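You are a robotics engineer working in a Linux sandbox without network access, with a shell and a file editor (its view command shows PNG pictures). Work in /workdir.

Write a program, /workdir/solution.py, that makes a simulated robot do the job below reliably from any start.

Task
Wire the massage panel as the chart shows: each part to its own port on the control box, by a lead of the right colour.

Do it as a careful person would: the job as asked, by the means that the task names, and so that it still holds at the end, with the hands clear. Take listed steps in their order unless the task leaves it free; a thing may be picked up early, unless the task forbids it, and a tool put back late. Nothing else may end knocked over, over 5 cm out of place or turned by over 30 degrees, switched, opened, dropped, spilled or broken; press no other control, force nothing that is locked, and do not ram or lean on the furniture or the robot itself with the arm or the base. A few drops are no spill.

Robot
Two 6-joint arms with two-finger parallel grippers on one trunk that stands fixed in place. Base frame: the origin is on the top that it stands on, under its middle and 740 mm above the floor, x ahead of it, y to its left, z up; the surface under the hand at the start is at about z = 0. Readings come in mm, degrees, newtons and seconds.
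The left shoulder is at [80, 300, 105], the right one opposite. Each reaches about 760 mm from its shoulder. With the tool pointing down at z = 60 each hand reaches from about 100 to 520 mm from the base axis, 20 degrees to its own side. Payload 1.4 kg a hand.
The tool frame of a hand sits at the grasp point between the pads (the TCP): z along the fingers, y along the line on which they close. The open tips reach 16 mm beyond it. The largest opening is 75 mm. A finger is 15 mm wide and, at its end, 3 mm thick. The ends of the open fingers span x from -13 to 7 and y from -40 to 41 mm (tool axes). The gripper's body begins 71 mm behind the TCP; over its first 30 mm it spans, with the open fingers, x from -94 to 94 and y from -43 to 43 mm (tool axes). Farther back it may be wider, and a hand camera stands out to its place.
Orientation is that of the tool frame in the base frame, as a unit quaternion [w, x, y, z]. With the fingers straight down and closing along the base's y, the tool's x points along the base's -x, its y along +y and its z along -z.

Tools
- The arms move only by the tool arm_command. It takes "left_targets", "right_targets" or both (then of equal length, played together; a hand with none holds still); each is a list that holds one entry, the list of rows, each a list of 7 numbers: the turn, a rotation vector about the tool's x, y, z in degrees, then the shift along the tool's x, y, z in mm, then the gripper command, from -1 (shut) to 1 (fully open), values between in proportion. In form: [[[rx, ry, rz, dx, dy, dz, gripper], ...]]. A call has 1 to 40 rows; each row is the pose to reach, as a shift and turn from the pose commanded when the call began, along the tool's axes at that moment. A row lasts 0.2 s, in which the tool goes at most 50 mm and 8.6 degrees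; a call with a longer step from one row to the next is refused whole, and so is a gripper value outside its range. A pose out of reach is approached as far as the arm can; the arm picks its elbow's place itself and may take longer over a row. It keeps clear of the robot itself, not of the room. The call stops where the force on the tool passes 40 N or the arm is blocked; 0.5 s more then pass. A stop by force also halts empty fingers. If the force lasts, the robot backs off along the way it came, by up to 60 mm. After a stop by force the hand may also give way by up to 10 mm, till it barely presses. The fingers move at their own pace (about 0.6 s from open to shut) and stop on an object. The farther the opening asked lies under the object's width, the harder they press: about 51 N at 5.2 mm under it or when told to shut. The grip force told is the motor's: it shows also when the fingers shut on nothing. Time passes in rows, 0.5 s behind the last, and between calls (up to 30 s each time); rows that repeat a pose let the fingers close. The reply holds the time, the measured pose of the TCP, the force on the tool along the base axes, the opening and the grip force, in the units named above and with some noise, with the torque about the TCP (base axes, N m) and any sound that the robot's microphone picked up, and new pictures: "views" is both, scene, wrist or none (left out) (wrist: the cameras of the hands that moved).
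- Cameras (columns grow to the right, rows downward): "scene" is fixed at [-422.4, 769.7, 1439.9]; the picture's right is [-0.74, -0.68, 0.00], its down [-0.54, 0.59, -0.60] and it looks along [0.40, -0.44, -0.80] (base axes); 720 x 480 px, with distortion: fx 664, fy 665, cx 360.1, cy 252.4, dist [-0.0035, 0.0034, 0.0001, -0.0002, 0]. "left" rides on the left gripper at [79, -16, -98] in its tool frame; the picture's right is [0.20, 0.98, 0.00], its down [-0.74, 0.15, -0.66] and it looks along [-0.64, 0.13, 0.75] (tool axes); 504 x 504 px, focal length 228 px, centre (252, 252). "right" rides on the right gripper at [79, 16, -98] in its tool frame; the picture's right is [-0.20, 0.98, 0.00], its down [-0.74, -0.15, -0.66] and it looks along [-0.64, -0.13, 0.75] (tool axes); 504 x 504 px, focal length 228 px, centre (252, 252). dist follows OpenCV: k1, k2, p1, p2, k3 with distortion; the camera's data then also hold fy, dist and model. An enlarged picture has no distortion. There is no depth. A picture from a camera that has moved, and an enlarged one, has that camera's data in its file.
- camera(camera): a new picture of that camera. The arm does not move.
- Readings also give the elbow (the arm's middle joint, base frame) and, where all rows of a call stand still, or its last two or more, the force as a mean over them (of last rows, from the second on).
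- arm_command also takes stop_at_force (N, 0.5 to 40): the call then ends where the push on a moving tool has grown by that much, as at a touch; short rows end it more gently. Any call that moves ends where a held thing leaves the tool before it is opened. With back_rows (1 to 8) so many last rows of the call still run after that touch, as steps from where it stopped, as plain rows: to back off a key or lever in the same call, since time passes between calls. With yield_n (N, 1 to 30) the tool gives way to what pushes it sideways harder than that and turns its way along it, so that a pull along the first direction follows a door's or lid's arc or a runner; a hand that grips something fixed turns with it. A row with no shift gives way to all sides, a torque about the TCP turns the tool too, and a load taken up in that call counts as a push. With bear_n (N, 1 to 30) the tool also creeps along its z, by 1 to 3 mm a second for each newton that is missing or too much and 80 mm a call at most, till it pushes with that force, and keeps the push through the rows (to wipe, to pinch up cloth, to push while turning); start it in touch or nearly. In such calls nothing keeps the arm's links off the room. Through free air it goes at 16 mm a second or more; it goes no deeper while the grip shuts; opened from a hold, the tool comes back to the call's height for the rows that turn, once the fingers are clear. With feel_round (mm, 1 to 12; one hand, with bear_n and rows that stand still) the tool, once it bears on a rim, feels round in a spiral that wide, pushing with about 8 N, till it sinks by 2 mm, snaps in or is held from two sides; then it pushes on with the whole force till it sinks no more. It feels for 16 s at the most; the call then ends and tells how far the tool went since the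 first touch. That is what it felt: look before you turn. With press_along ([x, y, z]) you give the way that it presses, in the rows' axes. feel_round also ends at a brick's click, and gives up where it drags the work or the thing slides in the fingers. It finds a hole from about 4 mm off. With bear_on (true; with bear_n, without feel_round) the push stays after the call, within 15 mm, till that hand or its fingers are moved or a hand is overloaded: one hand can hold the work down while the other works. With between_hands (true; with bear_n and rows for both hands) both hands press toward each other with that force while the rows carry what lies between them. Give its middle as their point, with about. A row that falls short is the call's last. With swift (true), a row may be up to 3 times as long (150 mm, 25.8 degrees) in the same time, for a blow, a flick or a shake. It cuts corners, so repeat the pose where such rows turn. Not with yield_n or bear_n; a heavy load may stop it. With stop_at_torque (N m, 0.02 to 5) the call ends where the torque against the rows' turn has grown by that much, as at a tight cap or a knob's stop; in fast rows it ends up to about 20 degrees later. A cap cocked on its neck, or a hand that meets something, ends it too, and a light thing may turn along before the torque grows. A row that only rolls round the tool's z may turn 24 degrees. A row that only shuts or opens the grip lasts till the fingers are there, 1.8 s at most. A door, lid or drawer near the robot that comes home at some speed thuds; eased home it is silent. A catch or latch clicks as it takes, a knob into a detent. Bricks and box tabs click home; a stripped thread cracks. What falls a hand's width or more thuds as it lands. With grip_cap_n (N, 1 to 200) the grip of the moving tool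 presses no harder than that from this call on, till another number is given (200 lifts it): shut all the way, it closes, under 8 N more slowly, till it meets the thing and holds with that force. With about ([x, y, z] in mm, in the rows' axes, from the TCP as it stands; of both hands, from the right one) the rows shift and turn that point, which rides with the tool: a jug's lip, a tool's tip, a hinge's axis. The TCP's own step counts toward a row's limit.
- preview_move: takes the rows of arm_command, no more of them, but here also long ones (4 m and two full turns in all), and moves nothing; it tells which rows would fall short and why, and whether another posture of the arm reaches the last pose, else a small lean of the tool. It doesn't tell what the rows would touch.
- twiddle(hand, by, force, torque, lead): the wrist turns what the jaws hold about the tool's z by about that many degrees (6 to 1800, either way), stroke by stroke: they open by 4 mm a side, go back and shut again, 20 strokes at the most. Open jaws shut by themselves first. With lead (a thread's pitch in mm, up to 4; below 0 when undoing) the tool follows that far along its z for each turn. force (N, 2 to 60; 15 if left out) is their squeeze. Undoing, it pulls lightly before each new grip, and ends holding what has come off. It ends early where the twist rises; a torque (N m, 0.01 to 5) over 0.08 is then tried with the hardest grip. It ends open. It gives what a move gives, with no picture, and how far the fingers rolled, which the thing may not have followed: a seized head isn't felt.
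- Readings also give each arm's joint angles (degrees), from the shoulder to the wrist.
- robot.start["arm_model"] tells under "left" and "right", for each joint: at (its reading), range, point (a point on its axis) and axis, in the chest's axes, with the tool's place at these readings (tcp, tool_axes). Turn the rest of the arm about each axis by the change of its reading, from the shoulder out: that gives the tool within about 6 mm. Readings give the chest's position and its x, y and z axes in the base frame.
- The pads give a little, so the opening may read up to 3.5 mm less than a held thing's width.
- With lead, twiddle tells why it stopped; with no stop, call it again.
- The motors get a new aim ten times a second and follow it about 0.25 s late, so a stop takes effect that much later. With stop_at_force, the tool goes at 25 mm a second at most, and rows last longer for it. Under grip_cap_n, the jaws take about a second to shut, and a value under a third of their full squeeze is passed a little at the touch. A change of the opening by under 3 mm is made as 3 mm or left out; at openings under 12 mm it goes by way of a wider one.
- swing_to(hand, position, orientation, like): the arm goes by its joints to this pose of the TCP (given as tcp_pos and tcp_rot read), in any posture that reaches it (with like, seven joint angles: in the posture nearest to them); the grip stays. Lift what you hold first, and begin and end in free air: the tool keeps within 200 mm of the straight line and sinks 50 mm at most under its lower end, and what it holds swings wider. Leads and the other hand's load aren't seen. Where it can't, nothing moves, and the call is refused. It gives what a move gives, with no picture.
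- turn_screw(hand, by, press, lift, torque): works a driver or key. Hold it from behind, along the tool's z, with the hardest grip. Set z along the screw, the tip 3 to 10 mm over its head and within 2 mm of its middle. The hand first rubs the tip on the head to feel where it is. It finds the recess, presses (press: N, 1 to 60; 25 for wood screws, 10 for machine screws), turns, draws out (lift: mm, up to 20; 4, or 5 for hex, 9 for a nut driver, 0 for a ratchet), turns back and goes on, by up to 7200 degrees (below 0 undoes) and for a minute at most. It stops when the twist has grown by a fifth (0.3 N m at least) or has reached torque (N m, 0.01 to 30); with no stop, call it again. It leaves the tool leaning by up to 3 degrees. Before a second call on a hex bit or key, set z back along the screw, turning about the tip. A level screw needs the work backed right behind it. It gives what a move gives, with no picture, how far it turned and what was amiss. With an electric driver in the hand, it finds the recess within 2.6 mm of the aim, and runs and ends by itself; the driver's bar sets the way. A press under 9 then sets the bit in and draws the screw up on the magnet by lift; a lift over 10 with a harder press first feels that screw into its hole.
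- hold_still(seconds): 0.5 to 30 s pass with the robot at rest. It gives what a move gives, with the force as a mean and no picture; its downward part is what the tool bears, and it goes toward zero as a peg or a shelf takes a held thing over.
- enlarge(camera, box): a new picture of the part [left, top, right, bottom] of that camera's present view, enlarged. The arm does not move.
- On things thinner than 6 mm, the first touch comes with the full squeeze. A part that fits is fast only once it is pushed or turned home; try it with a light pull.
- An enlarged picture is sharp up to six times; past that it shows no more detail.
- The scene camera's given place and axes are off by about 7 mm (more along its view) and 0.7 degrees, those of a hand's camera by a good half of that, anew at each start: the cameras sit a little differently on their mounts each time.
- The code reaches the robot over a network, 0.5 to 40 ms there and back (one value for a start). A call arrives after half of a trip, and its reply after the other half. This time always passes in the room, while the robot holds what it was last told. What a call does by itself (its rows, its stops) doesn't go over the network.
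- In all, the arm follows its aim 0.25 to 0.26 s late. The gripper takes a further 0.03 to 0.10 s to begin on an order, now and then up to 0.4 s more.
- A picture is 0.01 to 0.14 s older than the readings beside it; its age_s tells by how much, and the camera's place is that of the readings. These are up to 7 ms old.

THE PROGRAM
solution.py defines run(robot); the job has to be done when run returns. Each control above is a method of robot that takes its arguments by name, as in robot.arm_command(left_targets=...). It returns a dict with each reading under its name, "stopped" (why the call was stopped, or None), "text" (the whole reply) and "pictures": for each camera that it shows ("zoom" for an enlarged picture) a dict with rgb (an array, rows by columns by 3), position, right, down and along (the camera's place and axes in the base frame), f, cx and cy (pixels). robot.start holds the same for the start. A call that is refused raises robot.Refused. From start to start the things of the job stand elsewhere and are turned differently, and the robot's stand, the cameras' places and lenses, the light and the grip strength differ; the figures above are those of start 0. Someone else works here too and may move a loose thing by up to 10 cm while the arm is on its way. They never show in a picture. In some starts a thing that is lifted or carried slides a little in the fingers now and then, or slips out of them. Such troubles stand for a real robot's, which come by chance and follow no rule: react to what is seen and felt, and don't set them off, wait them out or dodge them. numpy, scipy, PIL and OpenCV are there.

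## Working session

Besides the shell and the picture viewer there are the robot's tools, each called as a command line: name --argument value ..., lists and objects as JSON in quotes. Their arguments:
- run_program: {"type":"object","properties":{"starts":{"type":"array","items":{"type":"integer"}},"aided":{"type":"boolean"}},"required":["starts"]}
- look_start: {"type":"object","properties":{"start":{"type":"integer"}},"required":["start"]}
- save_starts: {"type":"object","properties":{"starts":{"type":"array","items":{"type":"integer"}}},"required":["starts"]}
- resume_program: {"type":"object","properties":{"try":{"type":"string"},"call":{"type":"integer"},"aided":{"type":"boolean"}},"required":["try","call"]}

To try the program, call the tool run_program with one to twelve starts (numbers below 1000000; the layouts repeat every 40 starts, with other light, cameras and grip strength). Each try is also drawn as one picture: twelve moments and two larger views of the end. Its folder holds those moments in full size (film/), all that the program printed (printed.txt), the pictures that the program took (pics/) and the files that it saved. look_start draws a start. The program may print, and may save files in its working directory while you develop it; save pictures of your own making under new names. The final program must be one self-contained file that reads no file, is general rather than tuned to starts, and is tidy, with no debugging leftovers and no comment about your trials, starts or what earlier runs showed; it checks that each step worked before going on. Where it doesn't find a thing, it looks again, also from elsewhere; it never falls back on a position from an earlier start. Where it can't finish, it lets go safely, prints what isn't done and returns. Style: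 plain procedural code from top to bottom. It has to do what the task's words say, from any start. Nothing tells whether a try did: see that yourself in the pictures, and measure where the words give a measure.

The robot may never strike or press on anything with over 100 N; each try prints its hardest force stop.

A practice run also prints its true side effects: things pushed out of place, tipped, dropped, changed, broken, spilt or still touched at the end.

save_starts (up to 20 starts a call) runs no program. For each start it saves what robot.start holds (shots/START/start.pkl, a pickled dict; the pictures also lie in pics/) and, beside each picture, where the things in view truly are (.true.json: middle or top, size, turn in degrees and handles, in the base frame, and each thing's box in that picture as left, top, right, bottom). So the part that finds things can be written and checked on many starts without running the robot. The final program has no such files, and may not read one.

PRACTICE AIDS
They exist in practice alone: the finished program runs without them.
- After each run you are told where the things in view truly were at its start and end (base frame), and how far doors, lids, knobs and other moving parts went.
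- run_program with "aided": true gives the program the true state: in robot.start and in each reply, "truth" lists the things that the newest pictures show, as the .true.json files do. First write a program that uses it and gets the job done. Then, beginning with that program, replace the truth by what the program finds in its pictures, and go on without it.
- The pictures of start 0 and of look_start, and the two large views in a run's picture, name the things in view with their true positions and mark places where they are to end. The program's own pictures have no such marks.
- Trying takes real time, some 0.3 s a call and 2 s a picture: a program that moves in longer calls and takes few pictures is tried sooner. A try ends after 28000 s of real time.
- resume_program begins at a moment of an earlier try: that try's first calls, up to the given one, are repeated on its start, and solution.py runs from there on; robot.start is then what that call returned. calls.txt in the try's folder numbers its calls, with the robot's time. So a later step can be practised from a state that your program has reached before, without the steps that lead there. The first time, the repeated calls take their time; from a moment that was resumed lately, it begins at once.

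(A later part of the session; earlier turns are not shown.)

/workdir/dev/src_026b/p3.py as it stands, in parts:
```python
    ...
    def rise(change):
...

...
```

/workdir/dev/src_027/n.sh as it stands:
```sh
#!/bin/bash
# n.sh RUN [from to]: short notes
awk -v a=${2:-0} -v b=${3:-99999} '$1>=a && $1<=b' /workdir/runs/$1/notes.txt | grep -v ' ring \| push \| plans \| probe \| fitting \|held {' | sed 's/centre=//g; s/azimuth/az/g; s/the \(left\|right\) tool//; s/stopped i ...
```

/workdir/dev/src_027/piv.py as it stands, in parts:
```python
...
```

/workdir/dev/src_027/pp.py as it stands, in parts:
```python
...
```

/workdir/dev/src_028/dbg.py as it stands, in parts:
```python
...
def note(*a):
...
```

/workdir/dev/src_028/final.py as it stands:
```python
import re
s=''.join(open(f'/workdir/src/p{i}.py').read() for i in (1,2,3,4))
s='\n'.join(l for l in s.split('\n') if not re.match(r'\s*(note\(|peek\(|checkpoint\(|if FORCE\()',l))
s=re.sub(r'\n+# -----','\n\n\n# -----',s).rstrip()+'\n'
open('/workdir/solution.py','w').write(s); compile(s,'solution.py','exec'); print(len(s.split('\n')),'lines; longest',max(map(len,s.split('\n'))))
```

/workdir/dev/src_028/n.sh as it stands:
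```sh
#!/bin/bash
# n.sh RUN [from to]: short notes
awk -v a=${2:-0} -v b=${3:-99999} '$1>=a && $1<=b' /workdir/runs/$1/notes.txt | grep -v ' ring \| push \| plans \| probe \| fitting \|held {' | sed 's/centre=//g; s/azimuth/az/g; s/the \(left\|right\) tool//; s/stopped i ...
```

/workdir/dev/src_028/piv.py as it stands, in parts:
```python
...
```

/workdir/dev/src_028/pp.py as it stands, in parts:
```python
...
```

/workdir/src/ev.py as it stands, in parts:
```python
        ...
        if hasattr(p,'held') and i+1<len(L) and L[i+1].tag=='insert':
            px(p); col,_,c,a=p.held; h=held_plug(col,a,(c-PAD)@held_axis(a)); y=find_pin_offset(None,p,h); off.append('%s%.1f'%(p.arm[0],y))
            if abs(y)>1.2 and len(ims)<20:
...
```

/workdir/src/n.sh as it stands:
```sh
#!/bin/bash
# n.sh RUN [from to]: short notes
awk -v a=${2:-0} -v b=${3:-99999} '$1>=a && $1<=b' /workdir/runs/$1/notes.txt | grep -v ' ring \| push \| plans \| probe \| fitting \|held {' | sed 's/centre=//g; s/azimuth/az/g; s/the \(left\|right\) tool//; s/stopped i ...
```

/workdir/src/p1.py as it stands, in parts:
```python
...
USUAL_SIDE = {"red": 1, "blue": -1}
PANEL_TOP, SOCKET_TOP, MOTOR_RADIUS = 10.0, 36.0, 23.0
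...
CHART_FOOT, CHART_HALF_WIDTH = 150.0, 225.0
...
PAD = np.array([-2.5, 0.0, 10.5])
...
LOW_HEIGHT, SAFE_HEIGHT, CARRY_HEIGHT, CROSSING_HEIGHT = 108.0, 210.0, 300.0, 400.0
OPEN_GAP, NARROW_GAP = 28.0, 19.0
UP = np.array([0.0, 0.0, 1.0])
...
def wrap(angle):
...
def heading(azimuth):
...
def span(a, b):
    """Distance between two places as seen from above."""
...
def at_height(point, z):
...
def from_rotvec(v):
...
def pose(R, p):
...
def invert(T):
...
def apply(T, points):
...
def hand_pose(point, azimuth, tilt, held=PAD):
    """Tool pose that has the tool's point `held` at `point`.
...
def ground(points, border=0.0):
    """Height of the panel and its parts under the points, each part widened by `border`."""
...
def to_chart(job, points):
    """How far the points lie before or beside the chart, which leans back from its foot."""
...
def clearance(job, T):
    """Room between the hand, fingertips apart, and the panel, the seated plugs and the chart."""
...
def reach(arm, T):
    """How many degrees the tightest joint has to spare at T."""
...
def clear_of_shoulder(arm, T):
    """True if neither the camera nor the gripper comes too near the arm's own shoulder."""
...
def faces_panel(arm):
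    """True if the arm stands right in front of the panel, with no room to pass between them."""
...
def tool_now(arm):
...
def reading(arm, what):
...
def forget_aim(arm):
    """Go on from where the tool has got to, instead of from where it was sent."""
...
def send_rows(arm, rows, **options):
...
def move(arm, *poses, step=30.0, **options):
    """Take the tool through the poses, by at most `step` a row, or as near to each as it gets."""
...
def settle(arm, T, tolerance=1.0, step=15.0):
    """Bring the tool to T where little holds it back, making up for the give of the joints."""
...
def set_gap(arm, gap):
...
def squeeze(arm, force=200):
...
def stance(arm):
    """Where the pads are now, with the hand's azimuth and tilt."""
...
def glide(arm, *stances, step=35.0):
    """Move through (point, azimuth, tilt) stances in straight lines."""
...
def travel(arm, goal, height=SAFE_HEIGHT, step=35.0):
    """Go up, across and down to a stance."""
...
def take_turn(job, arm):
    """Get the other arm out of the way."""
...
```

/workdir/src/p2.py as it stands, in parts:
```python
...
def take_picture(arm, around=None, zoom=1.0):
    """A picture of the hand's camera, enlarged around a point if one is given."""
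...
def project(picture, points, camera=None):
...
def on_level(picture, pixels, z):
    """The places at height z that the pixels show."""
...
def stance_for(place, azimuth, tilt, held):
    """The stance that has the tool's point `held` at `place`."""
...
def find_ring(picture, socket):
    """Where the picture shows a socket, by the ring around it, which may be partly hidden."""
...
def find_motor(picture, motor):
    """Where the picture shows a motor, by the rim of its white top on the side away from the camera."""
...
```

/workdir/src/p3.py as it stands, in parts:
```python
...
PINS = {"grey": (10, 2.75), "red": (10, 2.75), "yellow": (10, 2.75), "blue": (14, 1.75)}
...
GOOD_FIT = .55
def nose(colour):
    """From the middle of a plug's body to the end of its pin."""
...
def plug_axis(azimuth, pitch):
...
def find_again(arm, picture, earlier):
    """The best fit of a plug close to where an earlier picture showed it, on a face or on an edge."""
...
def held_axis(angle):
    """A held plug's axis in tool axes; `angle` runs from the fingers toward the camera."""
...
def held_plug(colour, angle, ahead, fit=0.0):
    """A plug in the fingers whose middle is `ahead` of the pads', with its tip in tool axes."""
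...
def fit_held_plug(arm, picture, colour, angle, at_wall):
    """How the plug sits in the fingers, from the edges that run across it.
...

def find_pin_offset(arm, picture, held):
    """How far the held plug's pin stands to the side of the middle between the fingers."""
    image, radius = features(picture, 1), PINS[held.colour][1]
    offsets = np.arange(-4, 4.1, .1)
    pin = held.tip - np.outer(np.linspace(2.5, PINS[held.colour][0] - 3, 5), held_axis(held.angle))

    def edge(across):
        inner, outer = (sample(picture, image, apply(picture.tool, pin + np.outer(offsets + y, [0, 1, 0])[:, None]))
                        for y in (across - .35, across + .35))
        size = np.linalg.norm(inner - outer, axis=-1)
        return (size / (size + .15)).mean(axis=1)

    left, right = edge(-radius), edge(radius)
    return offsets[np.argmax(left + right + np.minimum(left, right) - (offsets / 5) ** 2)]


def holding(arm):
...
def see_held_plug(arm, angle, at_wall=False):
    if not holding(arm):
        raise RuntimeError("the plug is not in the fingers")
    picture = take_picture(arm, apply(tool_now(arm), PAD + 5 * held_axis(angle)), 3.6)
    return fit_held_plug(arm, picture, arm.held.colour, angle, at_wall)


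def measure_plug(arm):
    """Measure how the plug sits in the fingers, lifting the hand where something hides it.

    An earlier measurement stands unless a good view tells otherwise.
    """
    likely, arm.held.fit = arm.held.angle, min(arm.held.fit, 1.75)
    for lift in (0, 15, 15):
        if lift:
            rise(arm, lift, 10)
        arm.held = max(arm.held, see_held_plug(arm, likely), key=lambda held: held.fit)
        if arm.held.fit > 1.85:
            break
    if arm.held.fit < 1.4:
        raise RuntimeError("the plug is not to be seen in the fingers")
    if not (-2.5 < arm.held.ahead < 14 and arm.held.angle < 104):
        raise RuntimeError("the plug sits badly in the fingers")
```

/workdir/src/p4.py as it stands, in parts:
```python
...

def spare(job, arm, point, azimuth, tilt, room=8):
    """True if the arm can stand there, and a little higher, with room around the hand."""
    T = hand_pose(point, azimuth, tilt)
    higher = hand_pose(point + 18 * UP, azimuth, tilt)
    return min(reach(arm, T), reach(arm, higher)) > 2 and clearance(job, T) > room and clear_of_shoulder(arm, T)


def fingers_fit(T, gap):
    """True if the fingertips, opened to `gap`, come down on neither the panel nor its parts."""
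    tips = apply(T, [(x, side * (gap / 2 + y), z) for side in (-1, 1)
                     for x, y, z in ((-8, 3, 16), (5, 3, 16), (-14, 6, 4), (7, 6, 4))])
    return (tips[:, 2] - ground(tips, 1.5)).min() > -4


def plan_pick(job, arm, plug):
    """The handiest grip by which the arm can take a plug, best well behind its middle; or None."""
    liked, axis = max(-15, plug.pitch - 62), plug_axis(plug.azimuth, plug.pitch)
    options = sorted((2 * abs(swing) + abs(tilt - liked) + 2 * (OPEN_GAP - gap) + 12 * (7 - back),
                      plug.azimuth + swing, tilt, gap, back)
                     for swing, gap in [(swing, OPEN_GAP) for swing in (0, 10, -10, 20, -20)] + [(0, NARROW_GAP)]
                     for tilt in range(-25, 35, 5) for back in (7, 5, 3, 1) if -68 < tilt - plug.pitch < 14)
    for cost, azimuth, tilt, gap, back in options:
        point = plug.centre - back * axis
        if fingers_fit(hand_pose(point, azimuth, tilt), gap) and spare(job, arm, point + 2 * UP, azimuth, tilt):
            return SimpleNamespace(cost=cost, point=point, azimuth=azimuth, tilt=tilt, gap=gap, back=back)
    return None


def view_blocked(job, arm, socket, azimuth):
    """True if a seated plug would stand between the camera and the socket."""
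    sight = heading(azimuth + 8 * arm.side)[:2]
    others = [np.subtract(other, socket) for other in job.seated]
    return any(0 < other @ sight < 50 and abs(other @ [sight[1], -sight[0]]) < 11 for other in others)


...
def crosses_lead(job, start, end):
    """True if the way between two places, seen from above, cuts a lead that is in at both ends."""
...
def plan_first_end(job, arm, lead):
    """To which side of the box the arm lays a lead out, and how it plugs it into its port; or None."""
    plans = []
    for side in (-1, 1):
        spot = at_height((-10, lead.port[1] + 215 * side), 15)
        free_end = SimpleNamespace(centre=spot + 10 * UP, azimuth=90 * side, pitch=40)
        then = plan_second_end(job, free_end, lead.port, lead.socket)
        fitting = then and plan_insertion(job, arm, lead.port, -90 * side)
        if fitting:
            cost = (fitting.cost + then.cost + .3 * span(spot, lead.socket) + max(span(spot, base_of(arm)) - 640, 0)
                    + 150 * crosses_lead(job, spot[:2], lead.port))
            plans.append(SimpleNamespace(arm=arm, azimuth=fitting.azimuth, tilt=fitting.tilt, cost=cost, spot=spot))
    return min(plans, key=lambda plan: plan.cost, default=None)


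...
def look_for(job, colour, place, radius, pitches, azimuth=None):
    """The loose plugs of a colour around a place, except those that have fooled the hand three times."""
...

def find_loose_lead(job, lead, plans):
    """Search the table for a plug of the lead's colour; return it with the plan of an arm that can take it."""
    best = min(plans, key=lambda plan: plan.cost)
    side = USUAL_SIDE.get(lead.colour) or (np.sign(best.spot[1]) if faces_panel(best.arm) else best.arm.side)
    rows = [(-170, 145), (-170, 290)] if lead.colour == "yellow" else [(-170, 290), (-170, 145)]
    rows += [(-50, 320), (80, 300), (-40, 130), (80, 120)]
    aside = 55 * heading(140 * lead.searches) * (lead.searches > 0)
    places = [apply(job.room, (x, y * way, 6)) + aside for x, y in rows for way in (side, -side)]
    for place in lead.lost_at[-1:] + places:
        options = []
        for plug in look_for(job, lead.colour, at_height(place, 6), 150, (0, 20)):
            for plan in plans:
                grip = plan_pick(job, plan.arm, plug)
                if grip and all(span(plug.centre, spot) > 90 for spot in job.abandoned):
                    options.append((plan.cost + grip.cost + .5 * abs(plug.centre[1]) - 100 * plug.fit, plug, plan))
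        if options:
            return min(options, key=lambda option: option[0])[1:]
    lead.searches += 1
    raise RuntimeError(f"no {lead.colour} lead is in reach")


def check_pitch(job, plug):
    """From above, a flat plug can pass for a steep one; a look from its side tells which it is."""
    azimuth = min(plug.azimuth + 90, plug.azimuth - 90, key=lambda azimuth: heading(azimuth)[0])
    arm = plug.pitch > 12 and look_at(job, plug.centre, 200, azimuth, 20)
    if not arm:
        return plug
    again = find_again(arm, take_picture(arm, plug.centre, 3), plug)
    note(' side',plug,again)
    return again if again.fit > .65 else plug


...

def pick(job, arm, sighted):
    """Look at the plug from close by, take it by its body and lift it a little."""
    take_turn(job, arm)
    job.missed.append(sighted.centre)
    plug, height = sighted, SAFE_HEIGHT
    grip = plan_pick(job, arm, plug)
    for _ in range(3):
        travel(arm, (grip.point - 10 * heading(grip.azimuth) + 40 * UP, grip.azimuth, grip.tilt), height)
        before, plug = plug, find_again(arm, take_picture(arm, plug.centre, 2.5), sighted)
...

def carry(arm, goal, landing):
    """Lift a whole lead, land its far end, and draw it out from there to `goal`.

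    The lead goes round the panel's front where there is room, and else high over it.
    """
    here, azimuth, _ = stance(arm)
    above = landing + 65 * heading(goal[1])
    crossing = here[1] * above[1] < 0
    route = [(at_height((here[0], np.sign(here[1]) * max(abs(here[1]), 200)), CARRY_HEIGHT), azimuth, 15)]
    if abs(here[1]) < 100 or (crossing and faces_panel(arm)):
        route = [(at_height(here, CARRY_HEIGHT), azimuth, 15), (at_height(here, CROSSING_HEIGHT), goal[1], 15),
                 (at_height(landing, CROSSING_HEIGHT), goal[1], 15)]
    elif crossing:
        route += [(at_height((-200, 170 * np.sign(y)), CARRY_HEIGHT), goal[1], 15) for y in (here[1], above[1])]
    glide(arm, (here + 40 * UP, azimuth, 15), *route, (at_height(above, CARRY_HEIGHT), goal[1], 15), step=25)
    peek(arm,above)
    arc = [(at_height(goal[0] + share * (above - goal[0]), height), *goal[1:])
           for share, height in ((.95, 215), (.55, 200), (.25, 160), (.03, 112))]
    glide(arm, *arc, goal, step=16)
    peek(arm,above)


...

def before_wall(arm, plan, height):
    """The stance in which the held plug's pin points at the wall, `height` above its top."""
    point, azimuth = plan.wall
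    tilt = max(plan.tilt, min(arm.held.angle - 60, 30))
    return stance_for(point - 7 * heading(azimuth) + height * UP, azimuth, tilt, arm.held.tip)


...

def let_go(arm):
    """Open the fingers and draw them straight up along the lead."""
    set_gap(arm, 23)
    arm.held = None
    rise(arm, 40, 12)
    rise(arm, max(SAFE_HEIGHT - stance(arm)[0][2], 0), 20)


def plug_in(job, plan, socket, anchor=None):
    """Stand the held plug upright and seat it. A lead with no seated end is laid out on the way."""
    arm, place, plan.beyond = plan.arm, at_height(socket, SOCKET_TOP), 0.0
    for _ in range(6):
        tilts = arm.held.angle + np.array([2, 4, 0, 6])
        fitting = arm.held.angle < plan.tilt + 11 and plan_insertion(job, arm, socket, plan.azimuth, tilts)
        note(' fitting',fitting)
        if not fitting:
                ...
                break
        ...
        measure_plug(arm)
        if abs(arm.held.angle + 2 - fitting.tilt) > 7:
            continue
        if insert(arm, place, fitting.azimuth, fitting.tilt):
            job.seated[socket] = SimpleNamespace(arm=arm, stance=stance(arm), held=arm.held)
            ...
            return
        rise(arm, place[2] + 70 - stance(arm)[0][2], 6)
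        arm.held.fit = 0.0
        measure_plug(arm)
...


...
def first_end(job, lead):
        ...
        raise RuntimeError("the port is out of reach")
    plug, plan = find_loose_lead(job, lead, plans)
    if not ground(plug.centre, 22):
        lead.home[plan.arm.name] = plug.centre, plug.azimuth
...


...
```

View /workdir/pics/m.png

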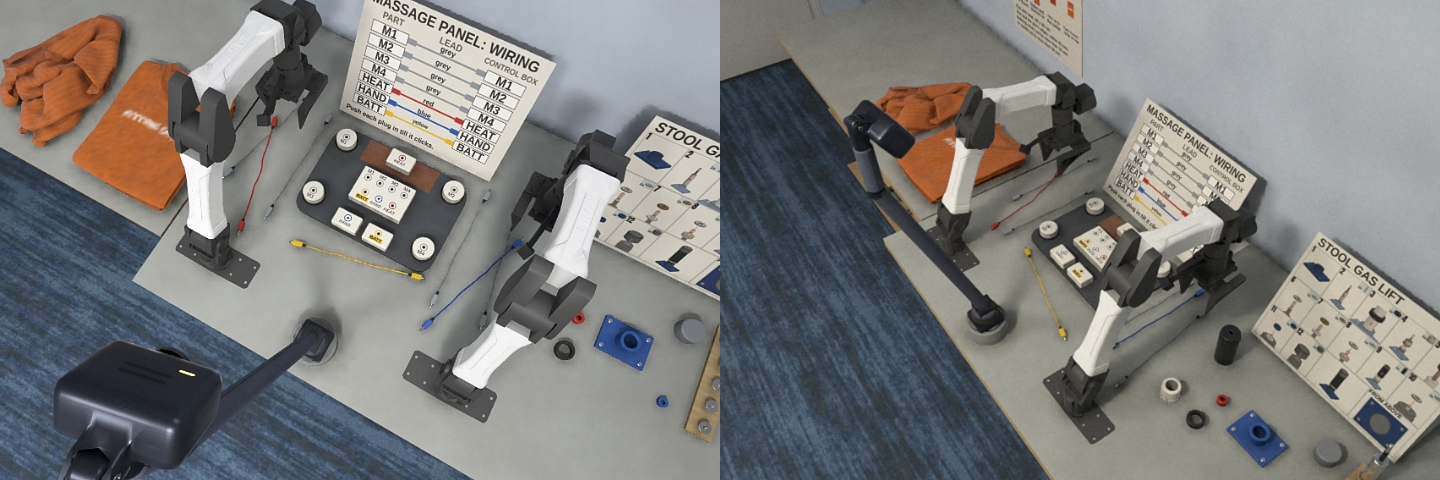

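```bash
cd /workdir/src; python3 - <<'E'
def sub(s,a,b):
    assert s.count(a)==1,(s.count(a),a)
    return s.replace(a,b)
def between(s,a,b,new):
    i=s.index(a); j=s.index(b,i); return s[:i]+new+s[j:]
s=open('p3.py').read()
s=sub(s,"def find_pin_offset(arm, picture, held):","def find_pin_offset(picture, held):")
s=sub(s,"offsets = np.arange(-4, 4.1, .1)","offsets = np.arange(-1.5, 1.6, .1)")
s=sub(s,"""    return fit_held_plug(arm, picture, arm.held.colour, angle, at_wall)
""","""    held = fit_held_plug(arm, picture, arm.held.colour, angle, at_wall)
    held.tip[1] = 0 if at_wall else find_pin_offset(picture, held)
    return held
""")
s=sub(s,"if not (-2.5 < arm.held.ahead < 14 and arm.held.angle < 104):","if not (-6.5 < arm.held.ahead < 14 and arm.held.angle < 109):")
open('p3.py','w').write(s)

s=open('p4.py').read()
s=between(s,"def spare(","def fingers_fit",'''def spare(job, arm, point, azimuth, tilt, room=8, margin=2):
    """True if the arm can stand there, and a little higher, with room around the hand."""
    T = hand_pose(point, azimuth, tilt)
    higher = hand_pose(point + 18 * UP, azimuth, tilt)
    return min(reach(arm, T), reach(arm, higher)) > margin and clearance(job, T) > room and clear_of_shoulder(arm, T)


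''')
s=between(s,"def plan_pick(","def view_blocked",'''def plan_pick(job, arm, plug, reverse=False, slack=0):
    """The handiest grip by which the arm can take a plug, best well behind its middle; or None.

    The camera stands on the side of the pin, or in `reverse` on that of the cord.
    """
    liked, axis = 10 if reverse else max(-15, plug.pitch - 62), plug_axis(plug.azimuth, plug.pitch)
    options = sorted((2 * abs(swing) + abs(tilt - liked) + 2 * (OPEN_GAP - gap) + 12 * (7 - back),
                      plug.azimuth + 180 * reverse + swing, tilt, gap, back)
                     for swing, gap in [(swing, OPEN_GAP) for swing in (0, 10, -10, 20, -20)] + [(0, NARROW_GAP)]
                     for tilt in range(-25, 35, 5) for back in ((1,) if reverse else (7, 5, 3, 1))
                     if -68 < tilt - plug.pitch < 14 + slack)
    for cost, azimuth, tilt, gap, back in options:
        point = plug.centre - back * axis
        if (fingers_fit(hand_pose(point, azimuth, tilt), gap)
                and spare(job, arm, point + 2 * UP, azimuth, tilt, 8 - slack, 2 - slack / 2)):
            return SimpleNamespace(cost=cost, point=point, azimuth=azimuth, tilt=tilt, gap=gap, back=back)
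    return None


''')
s=sub(s,'''        free_end = SimpleNamespace(centre=spot + 10 * UP, azimuth=90 * side, pitch=40)
''','''        free_end, askew = (SimpleNamespace(centre=spot + 10 * UP, azimuth=azimuth * side, pitch=40)
                           for azimuth in (90, 70))
''')
s=sub(s,'''                    + 150 * crosses_lead(job, spot[:2], lead.port))
''','''                    + 150 * crosses_lead(job, spot[:2], lead.port) + 120 * (not plan_pick(job, then.arm, askew)))
''')
s=between(s,"def find_loose_lead(","def check_pitch",'''def find_loose_lead(job, lead, plans):
    """Search the table for a plug of the lead's colour, and for the plan of an arm that can take it.

    Returns them, or None, and the plugs that were seen but are out of reach.
    """
    best = min(plans, key=lambda plan: plan.cost)
    side = USUAL_SIDE.get(lead.colour) or (np.sign(best.spot[1]) if faces_panel(best.arm) else best.arm.side)
    rows = [(-170, 145), (-170, 290)] if lead.colour == "yellow" else [(-170, 290), (-170, 145)]
    rows += [(-50, 320), (80, 300), (-40, 130), (80, 120)]
    aside = 55 * heading(140 * lead.searches) * (lead.searches > 0)
    places = [apply(job.room, (x, y * way, 6)) + aside for x, y in rows for way in (side, -side)]
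    seen = []
    for place in lead.lost_at[-1:] + places:
        plugs = [plug for plug in look_for(job, lead.colour, at_height(place, 6), 150, (0, 20))
                 if all(span(plug.centre, spot) > 90 for spot in job.abandoned)]
        options = [(plan.cost + grip.cost + .5 * abs(plug.centre[1]) - 100 * plug.fit, plug, plan)
                   for plug in plugs for plan in plans for grip in [plan_pick(job, plan.arm, plug)] if grip]
        if options:
            return min(options, key=lambda option: option[0])[1:], seen
        seen += plugs
    return None, seen


''')
s=between(s,"def pick(","def carry(",'''def approach(job, arm, sighted, reverse=False):
    """Look at a plug from close by and bring the open fingers just over it. Returns it with its grip."""
    take_turn(job, arm)
    job.missed.append(sighted.centre)
    plug, height = sighted, SAFE_HEIGHT
    grip = plan_pick(job, arm, plug, reverse)
    for _ in range(3):
        travel(arm, (grip.point - 10 * heading(grip.azimuth) + 40 * UP, grip.azimuth, grip.tilt), height)
        before, plug, height = plug, find_again(arm, take_picture(arm, plug.centre, 2.5), sighted), 0
        grip = plan_pick(job, arm, plug, reverse) or plan_pick(job, arm, plug, reverse, slack=4)
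        note('pick',plug,grip)
        if plug.fit < GOOD_FIT or not grip:
            raise RuntimeError("the plug can't be taken where it was seen")
        if span(before.centre, plug.centre) < 8 and abs(wrap(before.azimuth - plug.azimuth)) < 15:
            break
    if abs(reading(arm, "finger_gap") - grip.gap) > 3:
        set_gap(arm, grip.gap)
    glide(arm, (grip.point + 25 * UP, grip.azimuth, grip.tilt))
    settle(arm, hand_pose(grip.point + 13 * UP, grip.azimuth, grip.tilt))
    return plug, grip


def close_on(arm, plug, grip):
    """Lower the fingers around a plug, no farther than what lies under them lets them, and shut them."""
    azimuth, tilt = grip.azimuth, grip.tilt
    move(arm, hand_pose(grip.point - 2.5 * UP, azimuth, tilt), step=3, stop_at_force=26)
    note('  probe',stance(arm)[0]-grip.point,reading(arm,'wrist_force'))
    point = grip.point = at_height(grip.point, stance(arm)[0][2] + 1.2)
    move(arm, hand_pose(point, azimuth, tilt))
    squeeze(arm)
    note('  gap',reading(arm,'finger_gap'),reading(arm,'finger_force'))
    for roll in (22, -22):
        if reading(arm, "finger_gap") > 13.5:
            # Gripped corner to corner: come again with the hand rolled, so that the plug turns flat.
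            set_gap(arm, 24)
            R = from_rotvec(roll * plug_axis(azimuth, plug.pitch)) @ hand_pose(point, azimuth, tilt)[:3, :3]
            move(arm, pose(R, point + 2 * UP - R @ PAD), step=3)
            squeeze(arm)
            note('  rolled gap',roll,reading(arm,'finger_gap'),reading(arm,'finger_force'))
    if not holding(arm):
        raise RuntimeError("the fingers missed the plug")


def pick(job, arm, sighted):
    """Take a plug by its body, once more if the fingers have only its rear, and lift it a little."""
    plug, grip = approach(job, arm, sighted)
    close_on(arm, plug, grip)
    arm.held = held_plug(plug.colour, 90 - plug.pitch + grip.tilt, grip.back)
    seen = see_held_plug(arm, arm.held.angle)
    if seen.fit > 1.6 and seen.ahead > 11:
        note('  REGRIP')
        arm.held = None
        set_gap(arm, NARROW_GAP + 3)
        grip.point = grip.point + (seen.ahead - 5) * plug_axis(grip.azimuth, 90 - seen.angle + grip.tilt)
        move(arm, hand_pose(at_height(grip.point, stance(arm)[0][2] + 3), grip.azimuth, grip.tilt), step=3)
        close_on(arm, plug, grip)
        arm.held = held_plug(plug.colour, seen.angle, 5)
    glide(arm, (grip.point + 40 * UP - 15 * heading(grip.azimuth), grip.azimuth, grip.tilt), step=15)
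    measure_plug(arm)
    job.missed.pop()


def draw_out(job, plugs):
    """Drag a lead on by its far plug, if it is among these, as its near one lies too close to an arm."""
    for plug, arm in ((plug, arm) for plug in sorted(plugs, key=lambda plug: -plug.fit) for arm in job.arms):
        way = 60 * heading(plug.azimuth)
        x, y, _ = apply(invert(job.room), plug.centre + way)
        if (plug.fit > .65 and plug.pitch < 15 and not ground(plug.centre, 22) and not ground(plug.centre + way, 30)
                and x < CHART_FOOT and to_chart(job, plug.centre + way) > 45 and plan_pick(job, arm, plug, True)):
            note('DRAW OUT',plug)
            plug, grip = approach(job, arm, plug, True)
            close_on(arm, plug, grip)
            glide(arm, *((grip.point + share * way + lift * UP, grip.azimuth, grip.tilt)
                         for share, lift in ((.1, 15), (1, 15), (1, 4))), step=8)
            let_go(arm)
            job.missed.pop()
            return True
    return False


''')
s=between(s,"def before_wall(","def let_go(",'''def before_wall(arm, plan, height, shift=0):
    """The stance in which the held plug's pin points at the wall, `height` above its top."""
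    point, azimuth = plan.wall
    tilt = max(plan.tilt, min(arm.held.angle - 60, 30))
    return stance_for(point + shift - 11 * heading(azimuth) + height * UP, azimuth, tilt, arm.held.tip)


def stand_upright(arm, plan):
    """Push the pin against a motor's side under a light grip, rising as the plug swings upright.

    `plan.beyond` keeps how much farther off than it looks that wall has turned out to be.
    """
    def sine(angle):
        return np.sin(np.radians(angle))

    def see_wall():
        motor = plan.wall[0] + MOTOR_RADIUS * inward
        return find_motor(take_picture(arm, motor, 2.6), motor) - (MOTOR_RADIUS + 2.5) * inward

    def lean_on_wall(lean, tilt, pushes=1):
        goal = (point + (plan.beyond - 1 - length * sine(lean)) * inward
                + max(length * sine(90 - lean) - 9 - .275 * lean, 12 if lean < 20 else -99) * UP)
        for _ in range(pushes):
            forget_aim(arm)
            move(arm, hand_pose(goal, azimuth, tilt), step=3)
            note('  push',lean,plan.beyond,(stance(arm)[0]-goal)@inward,stance(arm)[0][2]-goal[2],reading(arm,'wrist_force'),reading(arm,'finger_force'))
            if (goal - stance(arm)[0]) @ inward < 1.2:
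                break
        return stance(arm)[0]

    def learn(lean):
        plan.beyond += np.clip(.9 * ((pads - point) @ inward + 1 + length * sine(lean) - plan.beyond), -4, 5)

    measure_plug(arm)
    azimuth = plan.wall[1]
    inward, length = heading(azimuth), arm.held.ahead + nose(arm.held.colour) - 2
    glide(arm, before_wall(arm, plan, 15), step=15)
    point = see_wall()
    start = before_wall(arm, plan, -15, point - plan.wall[0])
    move(arm, hand_pose(start[0] + 30 * UP, *start[1:]))
    settle(arm, hand_pose(*start), 2)
    squeeze(arm, 3)
    for lean, tilt in zip((40, 27, 15), np.linspace(start[2], plan.tilt, 3)):
        if arm.held.angle - start[2] > lean - 8 or lean < 20:
            lean_on_wall(lean, tilt, 1 if lean < 20 else 2)
    point = see_wall()
    for lean in (6, 2, 2, 2):
        pads = lean_on_wall(lean, plan.tilt)
        seen = see_held_plug(arm, plan.tilt + lean, at_wall=True)
        if seen.fit < 1.65 or seen.angle < plan.tilt + 6 or plan.beyond > 10:
            break
        learn(seen.angle - plan.tilt)
    squeeze(arm)
    move(arm, *(hand_pose(pads - 16 * inward + lift * UP, azimuth, plan.tilt) for lift in (0, 38)), step=10)
    arm.held = held_plug(arm.held.colour, plan.tilt + lean, arm.held.ahead)
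    measure_plug(arm)
    learn(arm.held.angle - plan.tilt)


def push_home(arm, tilt):
    """Push along the plug, if need be rocking it about its tip, till it clicks; then ease off."""
    start, along = stance(arm)[0], held_axis(tilt).tolist()
    rocking = [[*(angle * axis), 0, 0, 0] for axis in (np.array([0, 1, 0]), held_axis(tilt + 90))
               for angle in (3, 6, 0, -6, -3, 0)]
    for force, rows in ((27, [[0] * 6] * 8), (30, rocking)):
        send_rows(arm, rows, bear_n=force, press_along=along, about=arm.held.tip.tolist())
        note('  feel',stance(arm)[0]-start,reading(arm,'wrist_force'),arm.clicked)
        if arm.clicked or start[2] - stance(arm)[0][2] > PINS[arm.held.colour][0] + 8:
            break
    send_rows(arm, [[0] * 6] * 3, bear_n=3, press_along=along)
    note('  eased',stance(arm)[0]-start,reading(arm,'wrist_force'))
    forget_aim(arm)
    return arm.clicked


def push_again(arm, floor, tilt):
    """If the pin is well down in its hole, let the plug straighten, take it higher up and push once more."""
    seen = see_held_plug(arm, tilt, at_wall=True)
    note('  depth',floor-apply(tool_now(arm),seen.tip)[2],seen)
    if seen.fit < 1.65 or floor - apply(tool_now(arm), seen.tip)[2] < 6:
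        return False
    set_gap(arm, NARROW_GAP)
    rise(arm, max(5 - seen.ahead, 1), 3)
    squeeze(arm)
    arm.held = held_plug(seen.colour, tilt, max(seen.ahead, 5))
    return holding(arm) and push_home(arm, tilt)


def insert(arm, socket, azimuth, tilt, nudge):
    """Set the pin down by the socket, hop it into the hole as the camera shows, and push it home."""
    def tip_at(point):
        return hand_pose(point, azimuth, tilt, arm.held.tip)

    aim, arm.clicked = socket - 7.5 * heading(azimuth) - 4.5 * UP, False
    settle(arm, tip_at(aim + 21 * UP), 1.5, 10)
    for hop in range(7):
        above = aim + (11 if hop else 16) * UP
        move(arm, tip_at(above - 5 * heading(azimuth + 30)), tip_at(above - 3 * UP), tip_at(aim), step=2.5)
        picture = take_picture(arm, socket, 3.6)
        tip = apply(picture.tool, arm.held.tip)
        if hop == 0:
            floor = tip[2]
            aim[2] = floor - 4.5
        sunk = np.clip(floor - tip[2], 0, 2)
        pin = on_level(picture, project(picture, tip), SOCKET_TOP - .25 - sunk)
        miss = at_height(find_ring(picture, socket) + nudge - pin, 0)
        note('  hop',hop,'aim',aim-socket,'tip',tip-socket,'miss',miss[:2],reading(arm,'wrist_force'))
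        if hop and (sunk > 1.8 or np.linalg.norm(miss) < .6 + .15 * hop):
            return push_home(arm, tilt) or push_again(arm, floor, tilt)
        if np.linalg.norm(miss) > 22:
            break
        move(arm, tip_at(aim + 11 * UP), step=4)
        aim += miss * (.8 if hop else 1)
    return False


''')
s=sub(s,'''    arm, place, plan.beyond = plan.arm, at_height(socket, SOCKET_TOP), 0.0
    for _ in range(6):
''','''    arm, place, plan.beyond, failures = plan.arm, at_height(socket, SOCKET_TOP), 0.0, 0
    for _ in range(8):
''')
s=sub(s,"if abs(arm.held.angle + 2 - fitting.tilt) > 7:","if abs(arm.held.angle + 2 - fitting.tilt) > 4:")
s=sub(s,"if insert(arm, place, fitting.azimuth, fitting.tilt):","if insert(arm, place, fitting.azimuth, fitting.tilt, 1.5 * (failures > 1) * heading(120 * failures)):")
s=sub(s,'''        rise(arm, place[2] + 70 - stance(arm)[0][2], 6)
''','''        failures += 1
        rise(arm, place[2] + 70 - stance(arm)[0][2], 6)
''')
s=sub(s,'''    plug, plan = find_loose_lead(job, lead, plans)
''','''    found, out_of_reach = find_loose_lead(job, lead, plans)
    if not found:
        if draw_out(job, out_of_reach):
            return
        lead.searches += 1
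        raise RuntimeError(f"no {lead.colour} lead is in reach")
    plug, plan = found
''')
open('p4.py','w').write(s)
E
sed -i 's/find_pin_offset(None,p,h)/find_pin_offset(p,h)/' ev.py; python3 final.py; python3 lay.py; grep -n "p.tag=='pick'" *.py
```

```text
1632 lines; longest 119
PANEL (381, 33)
       [([-57.0, 145.0], 180), ([-57.0, -145.0], 180)]
   BATT [('l', -179, np.int64(90), 17, 75), ('r', 251, np.int64(-90), 17, 162)] then r [ -80. -122.] 270 -135 17 0.5s
       [([-57.0, 145.0], 180), ([-57.0, -145.0], 180)]
   HAND [('l', 215, np.int64(-110), 17, 104), ('r', 215, np.int64(-90), 17, 84)] then l [-80. 122.] 90 152 17 0.6s
       [([-57.0, 145.0], 180), ([-57.0, -145.0], 180)]
   M1 [('l', 263, np.int64(-100), 17, 71), ('r', 263, np.int64(-90), 25, 125)] then l [ 68. 125.] 60 75 17 0.7s
       [([-57.0, 145.0], 180), ([-57.0, -145.0], 180)]
   M2 [('l', -199, np.int64(110), 17, 58), ('r', -199, np.int64(180), 21, 140)] then r [  74. -123.] 285 -67 17 0.6s
       [([-57.0, 145.0], 180), ([-57.0, -145.0], 180)]
   M3 [('l', 199, np.int64(-120), 17, 63), ('r', 199, np.int64(-90), 17, 33)] then l [-68. 125.] 120 119 17 0.6s
       [([-57.0, 145.0], 180), ([-57.0, -145.0], 180)]
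   HEAT [('l', -251, np.int64(100), 17, 237), ('r', -251, np.int64(120), 17, 257)] then r [ -68. -125.] 240 -103 33 0.6s
       [([-57.0, 145.0], 180), ([-57.0, -145.0], 180)]
   M4 [('l', -263, np.int64(110), 17, 68), ('r', -263, np.int64(120), 17, 78)] then r [ -68. -125.] 240 -133 17 0.6s
PANEL (416, 68)
       [([-57.0, 145.0], 180), ([-57.0, -145.0], 180)]
   BATT [('l', -179, np.int64(90), 17, 75), ('r', -179, np.int64(200), 29, 221)] then r [ -80. -122.] 270 -135 17 0.4s
       [([-57.0, 145.0], 180), ([-57.0, -145.0], 180)]
   HAND [('l', 215, np.int64(-110), 17, 104), ('r', 215, np.int64(-90), 25, 146)] then l [-80. 122.] 90 152 17 0.6s
       [([-57.0, 145.0], 180), ([-57.0, -145.0], 180)]
   M1 [('l', 263, np.int64(-100), 17, 73), ('r', 263, np.int64(-100), 37, 212)] then l [ 74. 123.] 75 75 17 0.7s
       [([-57.0, 145.0], 180), ([-57.0, -145.0], 180)]
   M2 [('l', -199, np.int64(110), 17, 89), ('r', -199, np.int64(190), 33, 217)] then r [  80. -122.] 270 -97 25 0.5s
       [([-57.0, 145.0], 180), ([-57.0, -145.0], 180)]
   M3 [('l', 199, np.int64(-120), 17, 64), ('r', 199, np.int64(-90), 29, 94)] then l [-68. 125.] 120 119 17 0.6s
       [([-57.0, 145.0], 180), ([-57.0, -145.0], 180)]
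   HEAT [('l', -251, np.int64(100), 17, 259), ('r', -251, np.int64(150), 17, 333)] then r [ -68. -125.] 240 -123 41 0.7s
       [([-57.0, 145.0], 180), ([-57.0, -145.0], 180)]
   M4 [('l', -263, np.int64(110), 17, 68), ('r', -263, np.int64(190), 21, 160)] then r [ -68. -125.] 240 -133 17 0.6s
PANEL (416, -3)
       [([-57.0, 145.0], 180), ([-57.0, -145.0], 180)]
   BATT [('l', -179, np.int64(90), 17, 75), ('r', 251, np.int64(-90), 17, 148)] then r [ -80. -122.] 270 -135 17 0.6s
       [([-57.0, 145.0], 180), ([-57.0, -145.0], 180)]
   HAND [('l', 215, np.int64(-130), 17, 132), ('r', 215, np.int64(-90), 17, 84)] then l [-80. 122.] 90 152 17 0.6s
       [([-57.0, 145.0], 180), ([-57.0, -145.0], 180)]
   M1 [('l', 263, np.int64(-120), 17, 111), ('r', 263, np.int64(-100), 25, 126)] then l [ 74. 123.] 75 85 17 0.6s
       [([-57.0, 145.0], 180), ([-57.0, -145.0], 180)]
   M2 [('l', -199, np.int64(110), 17, 73), ('r', -199, np.int64(180), 21, 155)] then r [  74. -123.] 285 -77 17 0.6s
       [([-57.0, 145.0], 180), ([-57.0, -145.0], 180)]
   M3 [('l', 199, np.int64(-180), 21, 136), ('r', 199, np.int64(-90), 17, 33)] then l [-68. 125.] 120 119 17 0.6s
       [([-57.0, 145.0], 180), ([-57.0, -145.0], 180)]
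   HEAT [('l', -251, np.int64(100), 17, 256), ('r', -251, np.int64(120), 17, 263)] then r [ -68. -125.] 240 -113 33 0.6s
       [([-57.0, 145.0], 180), ([-57.0, -145.0], 180)]
   M4 [('l', -263, np.int64(110), 25, 115), ('r', -263, np.int64(120), 17, 79)] then r [ -68. -125.] 240 -133 17 0.6s
PANEL (381, 386)
       [([-57.0, 145.0], 180)]
   BATT [('l', -179, np.int64(90), 17, 75)] then l [ -80. -122.] 270 -135 17 0.2s
       [([-57.0, 145.0], 180)]
   HAND [('l', -215, np.int64(100), 17, 118)] then l [-68. 125.] 120 152 17 0.2s
       [([-57.0, 145.0], 180)]
   M1 [('l', -167, np.int64(90), 17, 151)] then l [ 80. 168.] 270 125 17 0.2s
       [([-57.0, 145.0], 180)]
   M2 [('l', -199, np.int64(110), 17, 63)] then l [  80. -122.] 270 -77 17 0.2s
       [([-57.0, 145.0], 180)]
   M3 [('l', -231, np.int64(110), 17, 141)] then l [-68. 125.] 120 119 17 0.2s
       [([-57.0, 145.0], 180)]
   HEAT [('l', -251, np.int64(100), 17, 188)] then l [ -68. -125.] 240 87 17 0.2s
       [([-57.0, 145.0], 180)]
   M4 [('l', -263, np.int64(110), 17, 68)] then l [ -68. -125.] 240 -133 17 0.2s
pk.py:6:        if p.tag=='pick':
pk2.py:8:        if p.tag=='pick':
pp.py:6:        if hasattr(p,'found') and p.tag=='pick' and p.by=='second_end':
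```

```bash
cd /workdir/src; sed -i "s/p.tag=='pick'/p.tag=='approach'/; s/ and p.by=='second_end'//" pp.py; LIMIT=6 ./mk 0
```

```text
(no output)
```

run_program --starts '[12,8]' --aided true

```text
start 12: the program ran to its end; ended at 1477 s after 911 calls; force stops 0; side effects: none; picture: runs/030_start12/film.png
truly, at the start (base frame, mm): grey lead middle [356.0, 253.0, 3.0]; grey plug middle [212.0, 253.0, 6.0], turned -90.0 degrees; grey plug middle [500.0, 253.0, 6.0], turned -90.0 degrees; grey lead middle [356.0, -187.0, 3.0]; grey plug middle [212.0, -187.0, 6.0], turned -90.0 degrees; grey plug middle [500.0, -187.0, 6.0], turned -90.0 degrees; grey lead middle [392.0, 362.0, 3.0]; grey plug middle [252.0, 394.0, 6.0], turned -102.0 degrees; grey plug middle [533.0, 333.0, 6.0], turned -101.0 degrees; grey lead middle [365.0, -285.0, 3.0]; grey plug middle [222.0, -304.0, 6.0], turned -82.0 degrees; grey plug middle [507.0, -266.0, 6.0], turned -82.0 degrees; red lead middle [287.0, 329.0, 3.0]; red plug middle [149.0, 291.0, 6.0], turned -75.0 degrees; red plug middle [426.0, 369.0, 6.0], turned -75.0 degrees; blue lead middle [289.0, -249.0, 3.0]
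truly, at the end (base frame, mm): grey lead middle [402.0, 142.0, 67.0]; grey plug middle [392.0, 81.0, 47.0], turned -10.0 degrees; grey plug middle [461.0, 178.0, 47.0], turned -17.0 degrees; grey lead middle [359.0, 105.0, 66.0]; grey plug middle [392.0, 17.0, 47.0], turned 0.0 degrees; grey plug middle [301.0, 178.0, 47.0], turned 29.0 degrees; grey lead middle [416.0, -36.0, 62.0]; grey plug middle [392.0, 49.0, 47.0], turned -161.0 degrees; grey plug middle [461.0, -112.0, 47.0], turned -68.0 degrees; grey lead middle [372.0, -84.0, 74.0]; grey plug middle [392.0, -16.0, 48.0], turned -150.0 degrees; grey plug middle [301.0, -112.0, 47.0], turned 137.0 degrees; red lead middle [296.0, 269.0, 5.0]; red plug middle [153.0, 283.0, 6.0], turned -156.0 degrees; red plug middle [437.0, 244.0, 6.0], turned -24.0 degrees; blue lead middle [340.0, 83.0, 72.0]
HEAT: no red lead is in reach.
HEAT: no red lead is in reach.
HEAT: no red lead is in reach.
HEAT: no red lead is in reach.
HEAT: no red lead is in reach.
HEAT: no red lead is in reach.
Not wired: HEAT.

start 8: the program ran to its end; ended at 1244 s after 832 calls; force stops 0; side effects: none; picture: runs/030_start8/film.png
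truly, at the start (base frame, mm): grey lead middle [356.0, 253.0, 3.0]; grey plug middle [212.0, 253.0, 6.0], turned -90.0 degrees; grey plug middle [500.0, 253.0, 6.0], turned -90.0 degrees; grey lead middle [356.0, -187.0, 3.0]; grey plug middle [500.0, -187.0, 6.0], turned -90.0 degrees; grey lead middle [449.0, 364.0, 3.0]; grey plug middle [305.0, 358.0, 6.0], turned -88.0 degrees; grey plug middle [592.0, 370.0, 6.0], turned -87.0 degrees; grey lead middle [316.0, -296.0, 3.0]; grey plug middle [174.0, -314.0, 6.0], turned -83.0 degrees; grey plug middle [459.0, -278.0, 6.0], turned -83.0 degrees; red lead middle [333.0, 329.0, 3.0]; red plug middle [194.0, 295.0, 6.0], turned -76.0 degrees; red plug middle [468.0, 377.0, 6.0], turned -66.0 degrees; blue lead middle [356.0, -225.0, 3.0]; blue plug middle [502.0, -225.0, 6.0], turned -90.0 degrees
truly, at the end (base frame, mm): grey lead middle [412.0, 134.0, 62.0]; grey plug middle [392.0, 81.0, 47.0], turned -20.0 degrees; grey plug middle [461.0, 178.0, 47.0], turned -15.0 degrees; grey lead middle [444.0, -19.0, 67.0]; grey plug middle [392.0, 49.0, 47.0], turned -90.0 degrees; grey plug middle [461.0, -112.0, 47.0], turned -158.0 degrees; grey lead middle [368.0, 104.0, 70.0]; grey plug middle [392.0, 17.0, 47.0], turned -40.0 degrees; grey plug middle [301.0, 178.0, 48.0], turned 28.0 degrees; grey lead middle [381.0, -82.0, 79.0]; grey plug middle [392.0, -15.0, 47.0], turned -140.0 degrees; grey plug middle [301.0, -112.0, 47.0], turned 137.0 degrees; red lead middle [429.0, 15.0, 60.0]; red plug middle [356.0, -3.0, 47.0], turned -79.0 degrees; red plug middle [476.0, 33.0, 48.0], turned 147.0 degrees; blue lead middle [339.0, 82.0, 64.0]
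All seven parts are wired.
```

```bash
cd /workdir/src; grep -n "=====\|DRAW\|REGRIP\|TROUBLE\|depth\|False" /workdir/runs/030_start8/notes.txt | cut -c1-150 | tail -22; echo; a=$(grep -m1 "===== HEAT" /workdir/runs/030_start12/notes.txt | cut -d' ' -f1); ./n.sh 030_start12 $a $((a+75)) | cut -c1-220; python3 piv.py 030_start8 | cut -c1-160
```

```text
125:257 ===== M1 0 t 377.8
134:269  fitting False
155:303 ===== M1 1 t 443.1
164:320  fitting False
186:356 ===== M2 0 t 519.1
196:372  fitting False
217:406 ===== M2 1 t 593.4
226:424  fitting False
250:462 ===== M3 0 t 673.6
262:486  fitting False
283:520 ===== M3 1 t 765.8
291:536  fitting False
315:572 ===== HEAT 0 t 830.4
324:586  fitting False
345:624 ===== HEAT 1 t 905.9
354:641  fitting False
378:681 ===== M4 0 t 990.9
390:711 DRAW OUT {centre=(75.8 -311.3 6.1) azimuth=5.9 pitch=1.8 roll=0 fit=0.72}
394:722 ===== M4 0 t 1080.0
406:746  fitting False
427:779 ===== M4 1 t 1171.0
435:794  fitting False

569 panel (0.0 -0.4) -0.06 0.52
569 ===== HEAT 0 t 816.6
571  look left (-170.0 290.0 6.0) [{(-228.9 252.5 6.7) az=172.9 pitch=-8.2 roll=0 fit=0.97}]
575  look right (-170.0 -290.0 6.0) []
578  look left (-170.0 145.0 6.0) [{(-227.7 251.2 6.2) az=169.6 pitch=2.3 roll=0 fit=0.94}]
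581  look right (-170.0 -145.0 6.0) []
584  look left (-50.0 320.0 6.0) [{(49.4 214.0 6.2) az=343.7 pitch=2.5 roll=0 fit=0.78}]
587  look right (-50.0 -320.0 6.0) []
590  look left (80.0 300.0 6.0) [{(53.4 215.1 6.2) az=345.3 pitch=-1.7 roll=0 fit=0.93}]
593  look right (80.0 -300.0 6.0) []
596  look left (-40.0 130.0 6.0) [{(55.2 213.5 6.0) az=348.0 pitch=-0.50 roll=0 fit=0.80}]
599  look right (-40.0 -130.0 6.0) []
602  look left (80.0 120.0 6.0) [{(55.2 212.9 5.8) az=346.9 pitch=1.5 roll=0 fit=0.98}]
605  look right (80.0 -120.0 6.0) []
605 TROUBLE no red lead is in reach
611 panel (-0.3 -0.5) -0.13 0.52
611 ===== HEAT 0 t 910.5
616  look right (-212.1 -109.6 6.0) []
620  look left (-92.1 355.4 6.0) [{(48.1 213.8 5.8) az=343.1 pitch=0.60 roll=0 fit=0.78}]
623  look right (-92.1 -284.6 6.0) []
626  look left (37.9 335.4 6.0) [{(50.6 215.4 6.2) az=343.3 pitch=-0.89 roll=0 fit=0.90}]
629  look right (37.9 -264.6 6.0) []
632  look left (-82.1 165.4 6.0) [{(52.6 213.5 5.9) az=347.2 pitch=-0.89 roll=0 fit=0.73}]
635  look right (-82.1 -94.6 6.0) []
638  look left (37.9 155.4 6.0) [{(55.3 214.2 6.1) az=347.9 pitch=-1.7 roll=0 fit=0.87}]
641  look right (37.9 -84.6 6.0) []
641 TROUBLE no red lead is in reach
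## 030_start8
70 BATT 0 [78:61/a6f2.6]
76 BATT 0 [78:61/a6f2.6] >0(+0) 24:8/a2f2.5 >1(+2) 15:2/a1f2.4 => 15:1/a1f2.8
125 BATT 1 [81:64/a10f2.7]
131 BATT 1 [81:64/a10f2.7] >0(+1) 20:4/a8f2.4 => 18:4/a8f2.9
175 HAND 0 [78:61/59a7f2.7]
181 HAND 0 [78:61/59a7f2.7] >0(+3) 18:2/5a4f2.3 => 18:3/5a3f2.6
230 HAND 1 [70:53/a8f2.6]
236 HAND 1 [70:53/a8f2.6] >0(+1) 21:5/a5f2.4 => 23:8/a5f2.6
277 M1 0 [77:60/59a7f2.3]
283 M1 0 [77:60/59a7f2.3] >0(+4) 14:2/3a1f2.0 => 15:2/5a1f2.5
329 M1 1 [81:63/58a7f2.6]
335 M1 1 [81:63/58a7f2.6] >0(+0) 21:4/4a4f2.1 => 18:3/5a4f2.7
381 M2 0 [79:58/55a8f2.1]
387 M2 0 [79:58/55a8f2.1] >0(-0) 23:2/5a5f2.0 => 23:5/8a5f2.5
433 M2 1 [82:65/59a8f2.6]
439 M2 1 [82:65/59a8f2.6] >0(+1) 31:14/12a6f2.0 >4(-1) 21:4/4a4f2.0 => 17:2/6a3f2.6
494 M3 0 [76:59/59a7f2.2]
500 M3 0 [76:59/59a7f2.2] >0(+3) 16:0/3a3f2.0 => 16:3/5a3f2.6
544 M3 1 [66:50/54a4f2.6]
550 M3 1 [66:50/54a4f2.6] >0(+1) 24:8/12a1f2.0 >1(+2) 18:2/3a0f1.8 => 15:2/6a-1f2.2
596 HEAT 0 [78:61/59a7f2.5]
602 HEAT 0 [78:61/59a7f2.5] >0(+0) 8:9/7a-2f1.0 => 20:7/10a4f2.7
650 HEAT 1 [78:45/46a6f2.5]
656 HEAT 1 [78:45/46a6f2.5] >0(-0) 24:9/9a6f2.3 => 23:7/7a6f2.6
754 M4 0 [78:61/59a7f2.1]
760 M4 0 [78:61/59a7f2.1] >0(+2) 16:0/3a2f2.0 => 16:3/6a2f2.4
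803 M4 1 [78:61/59a6f2.3]
809 M4 1 [78:61/59a6f2.3] >0(+3) 24:7/7a3f1.8 >3(+3) 12:4/4a1f1.8 => 9:4/1a0f2.1
```

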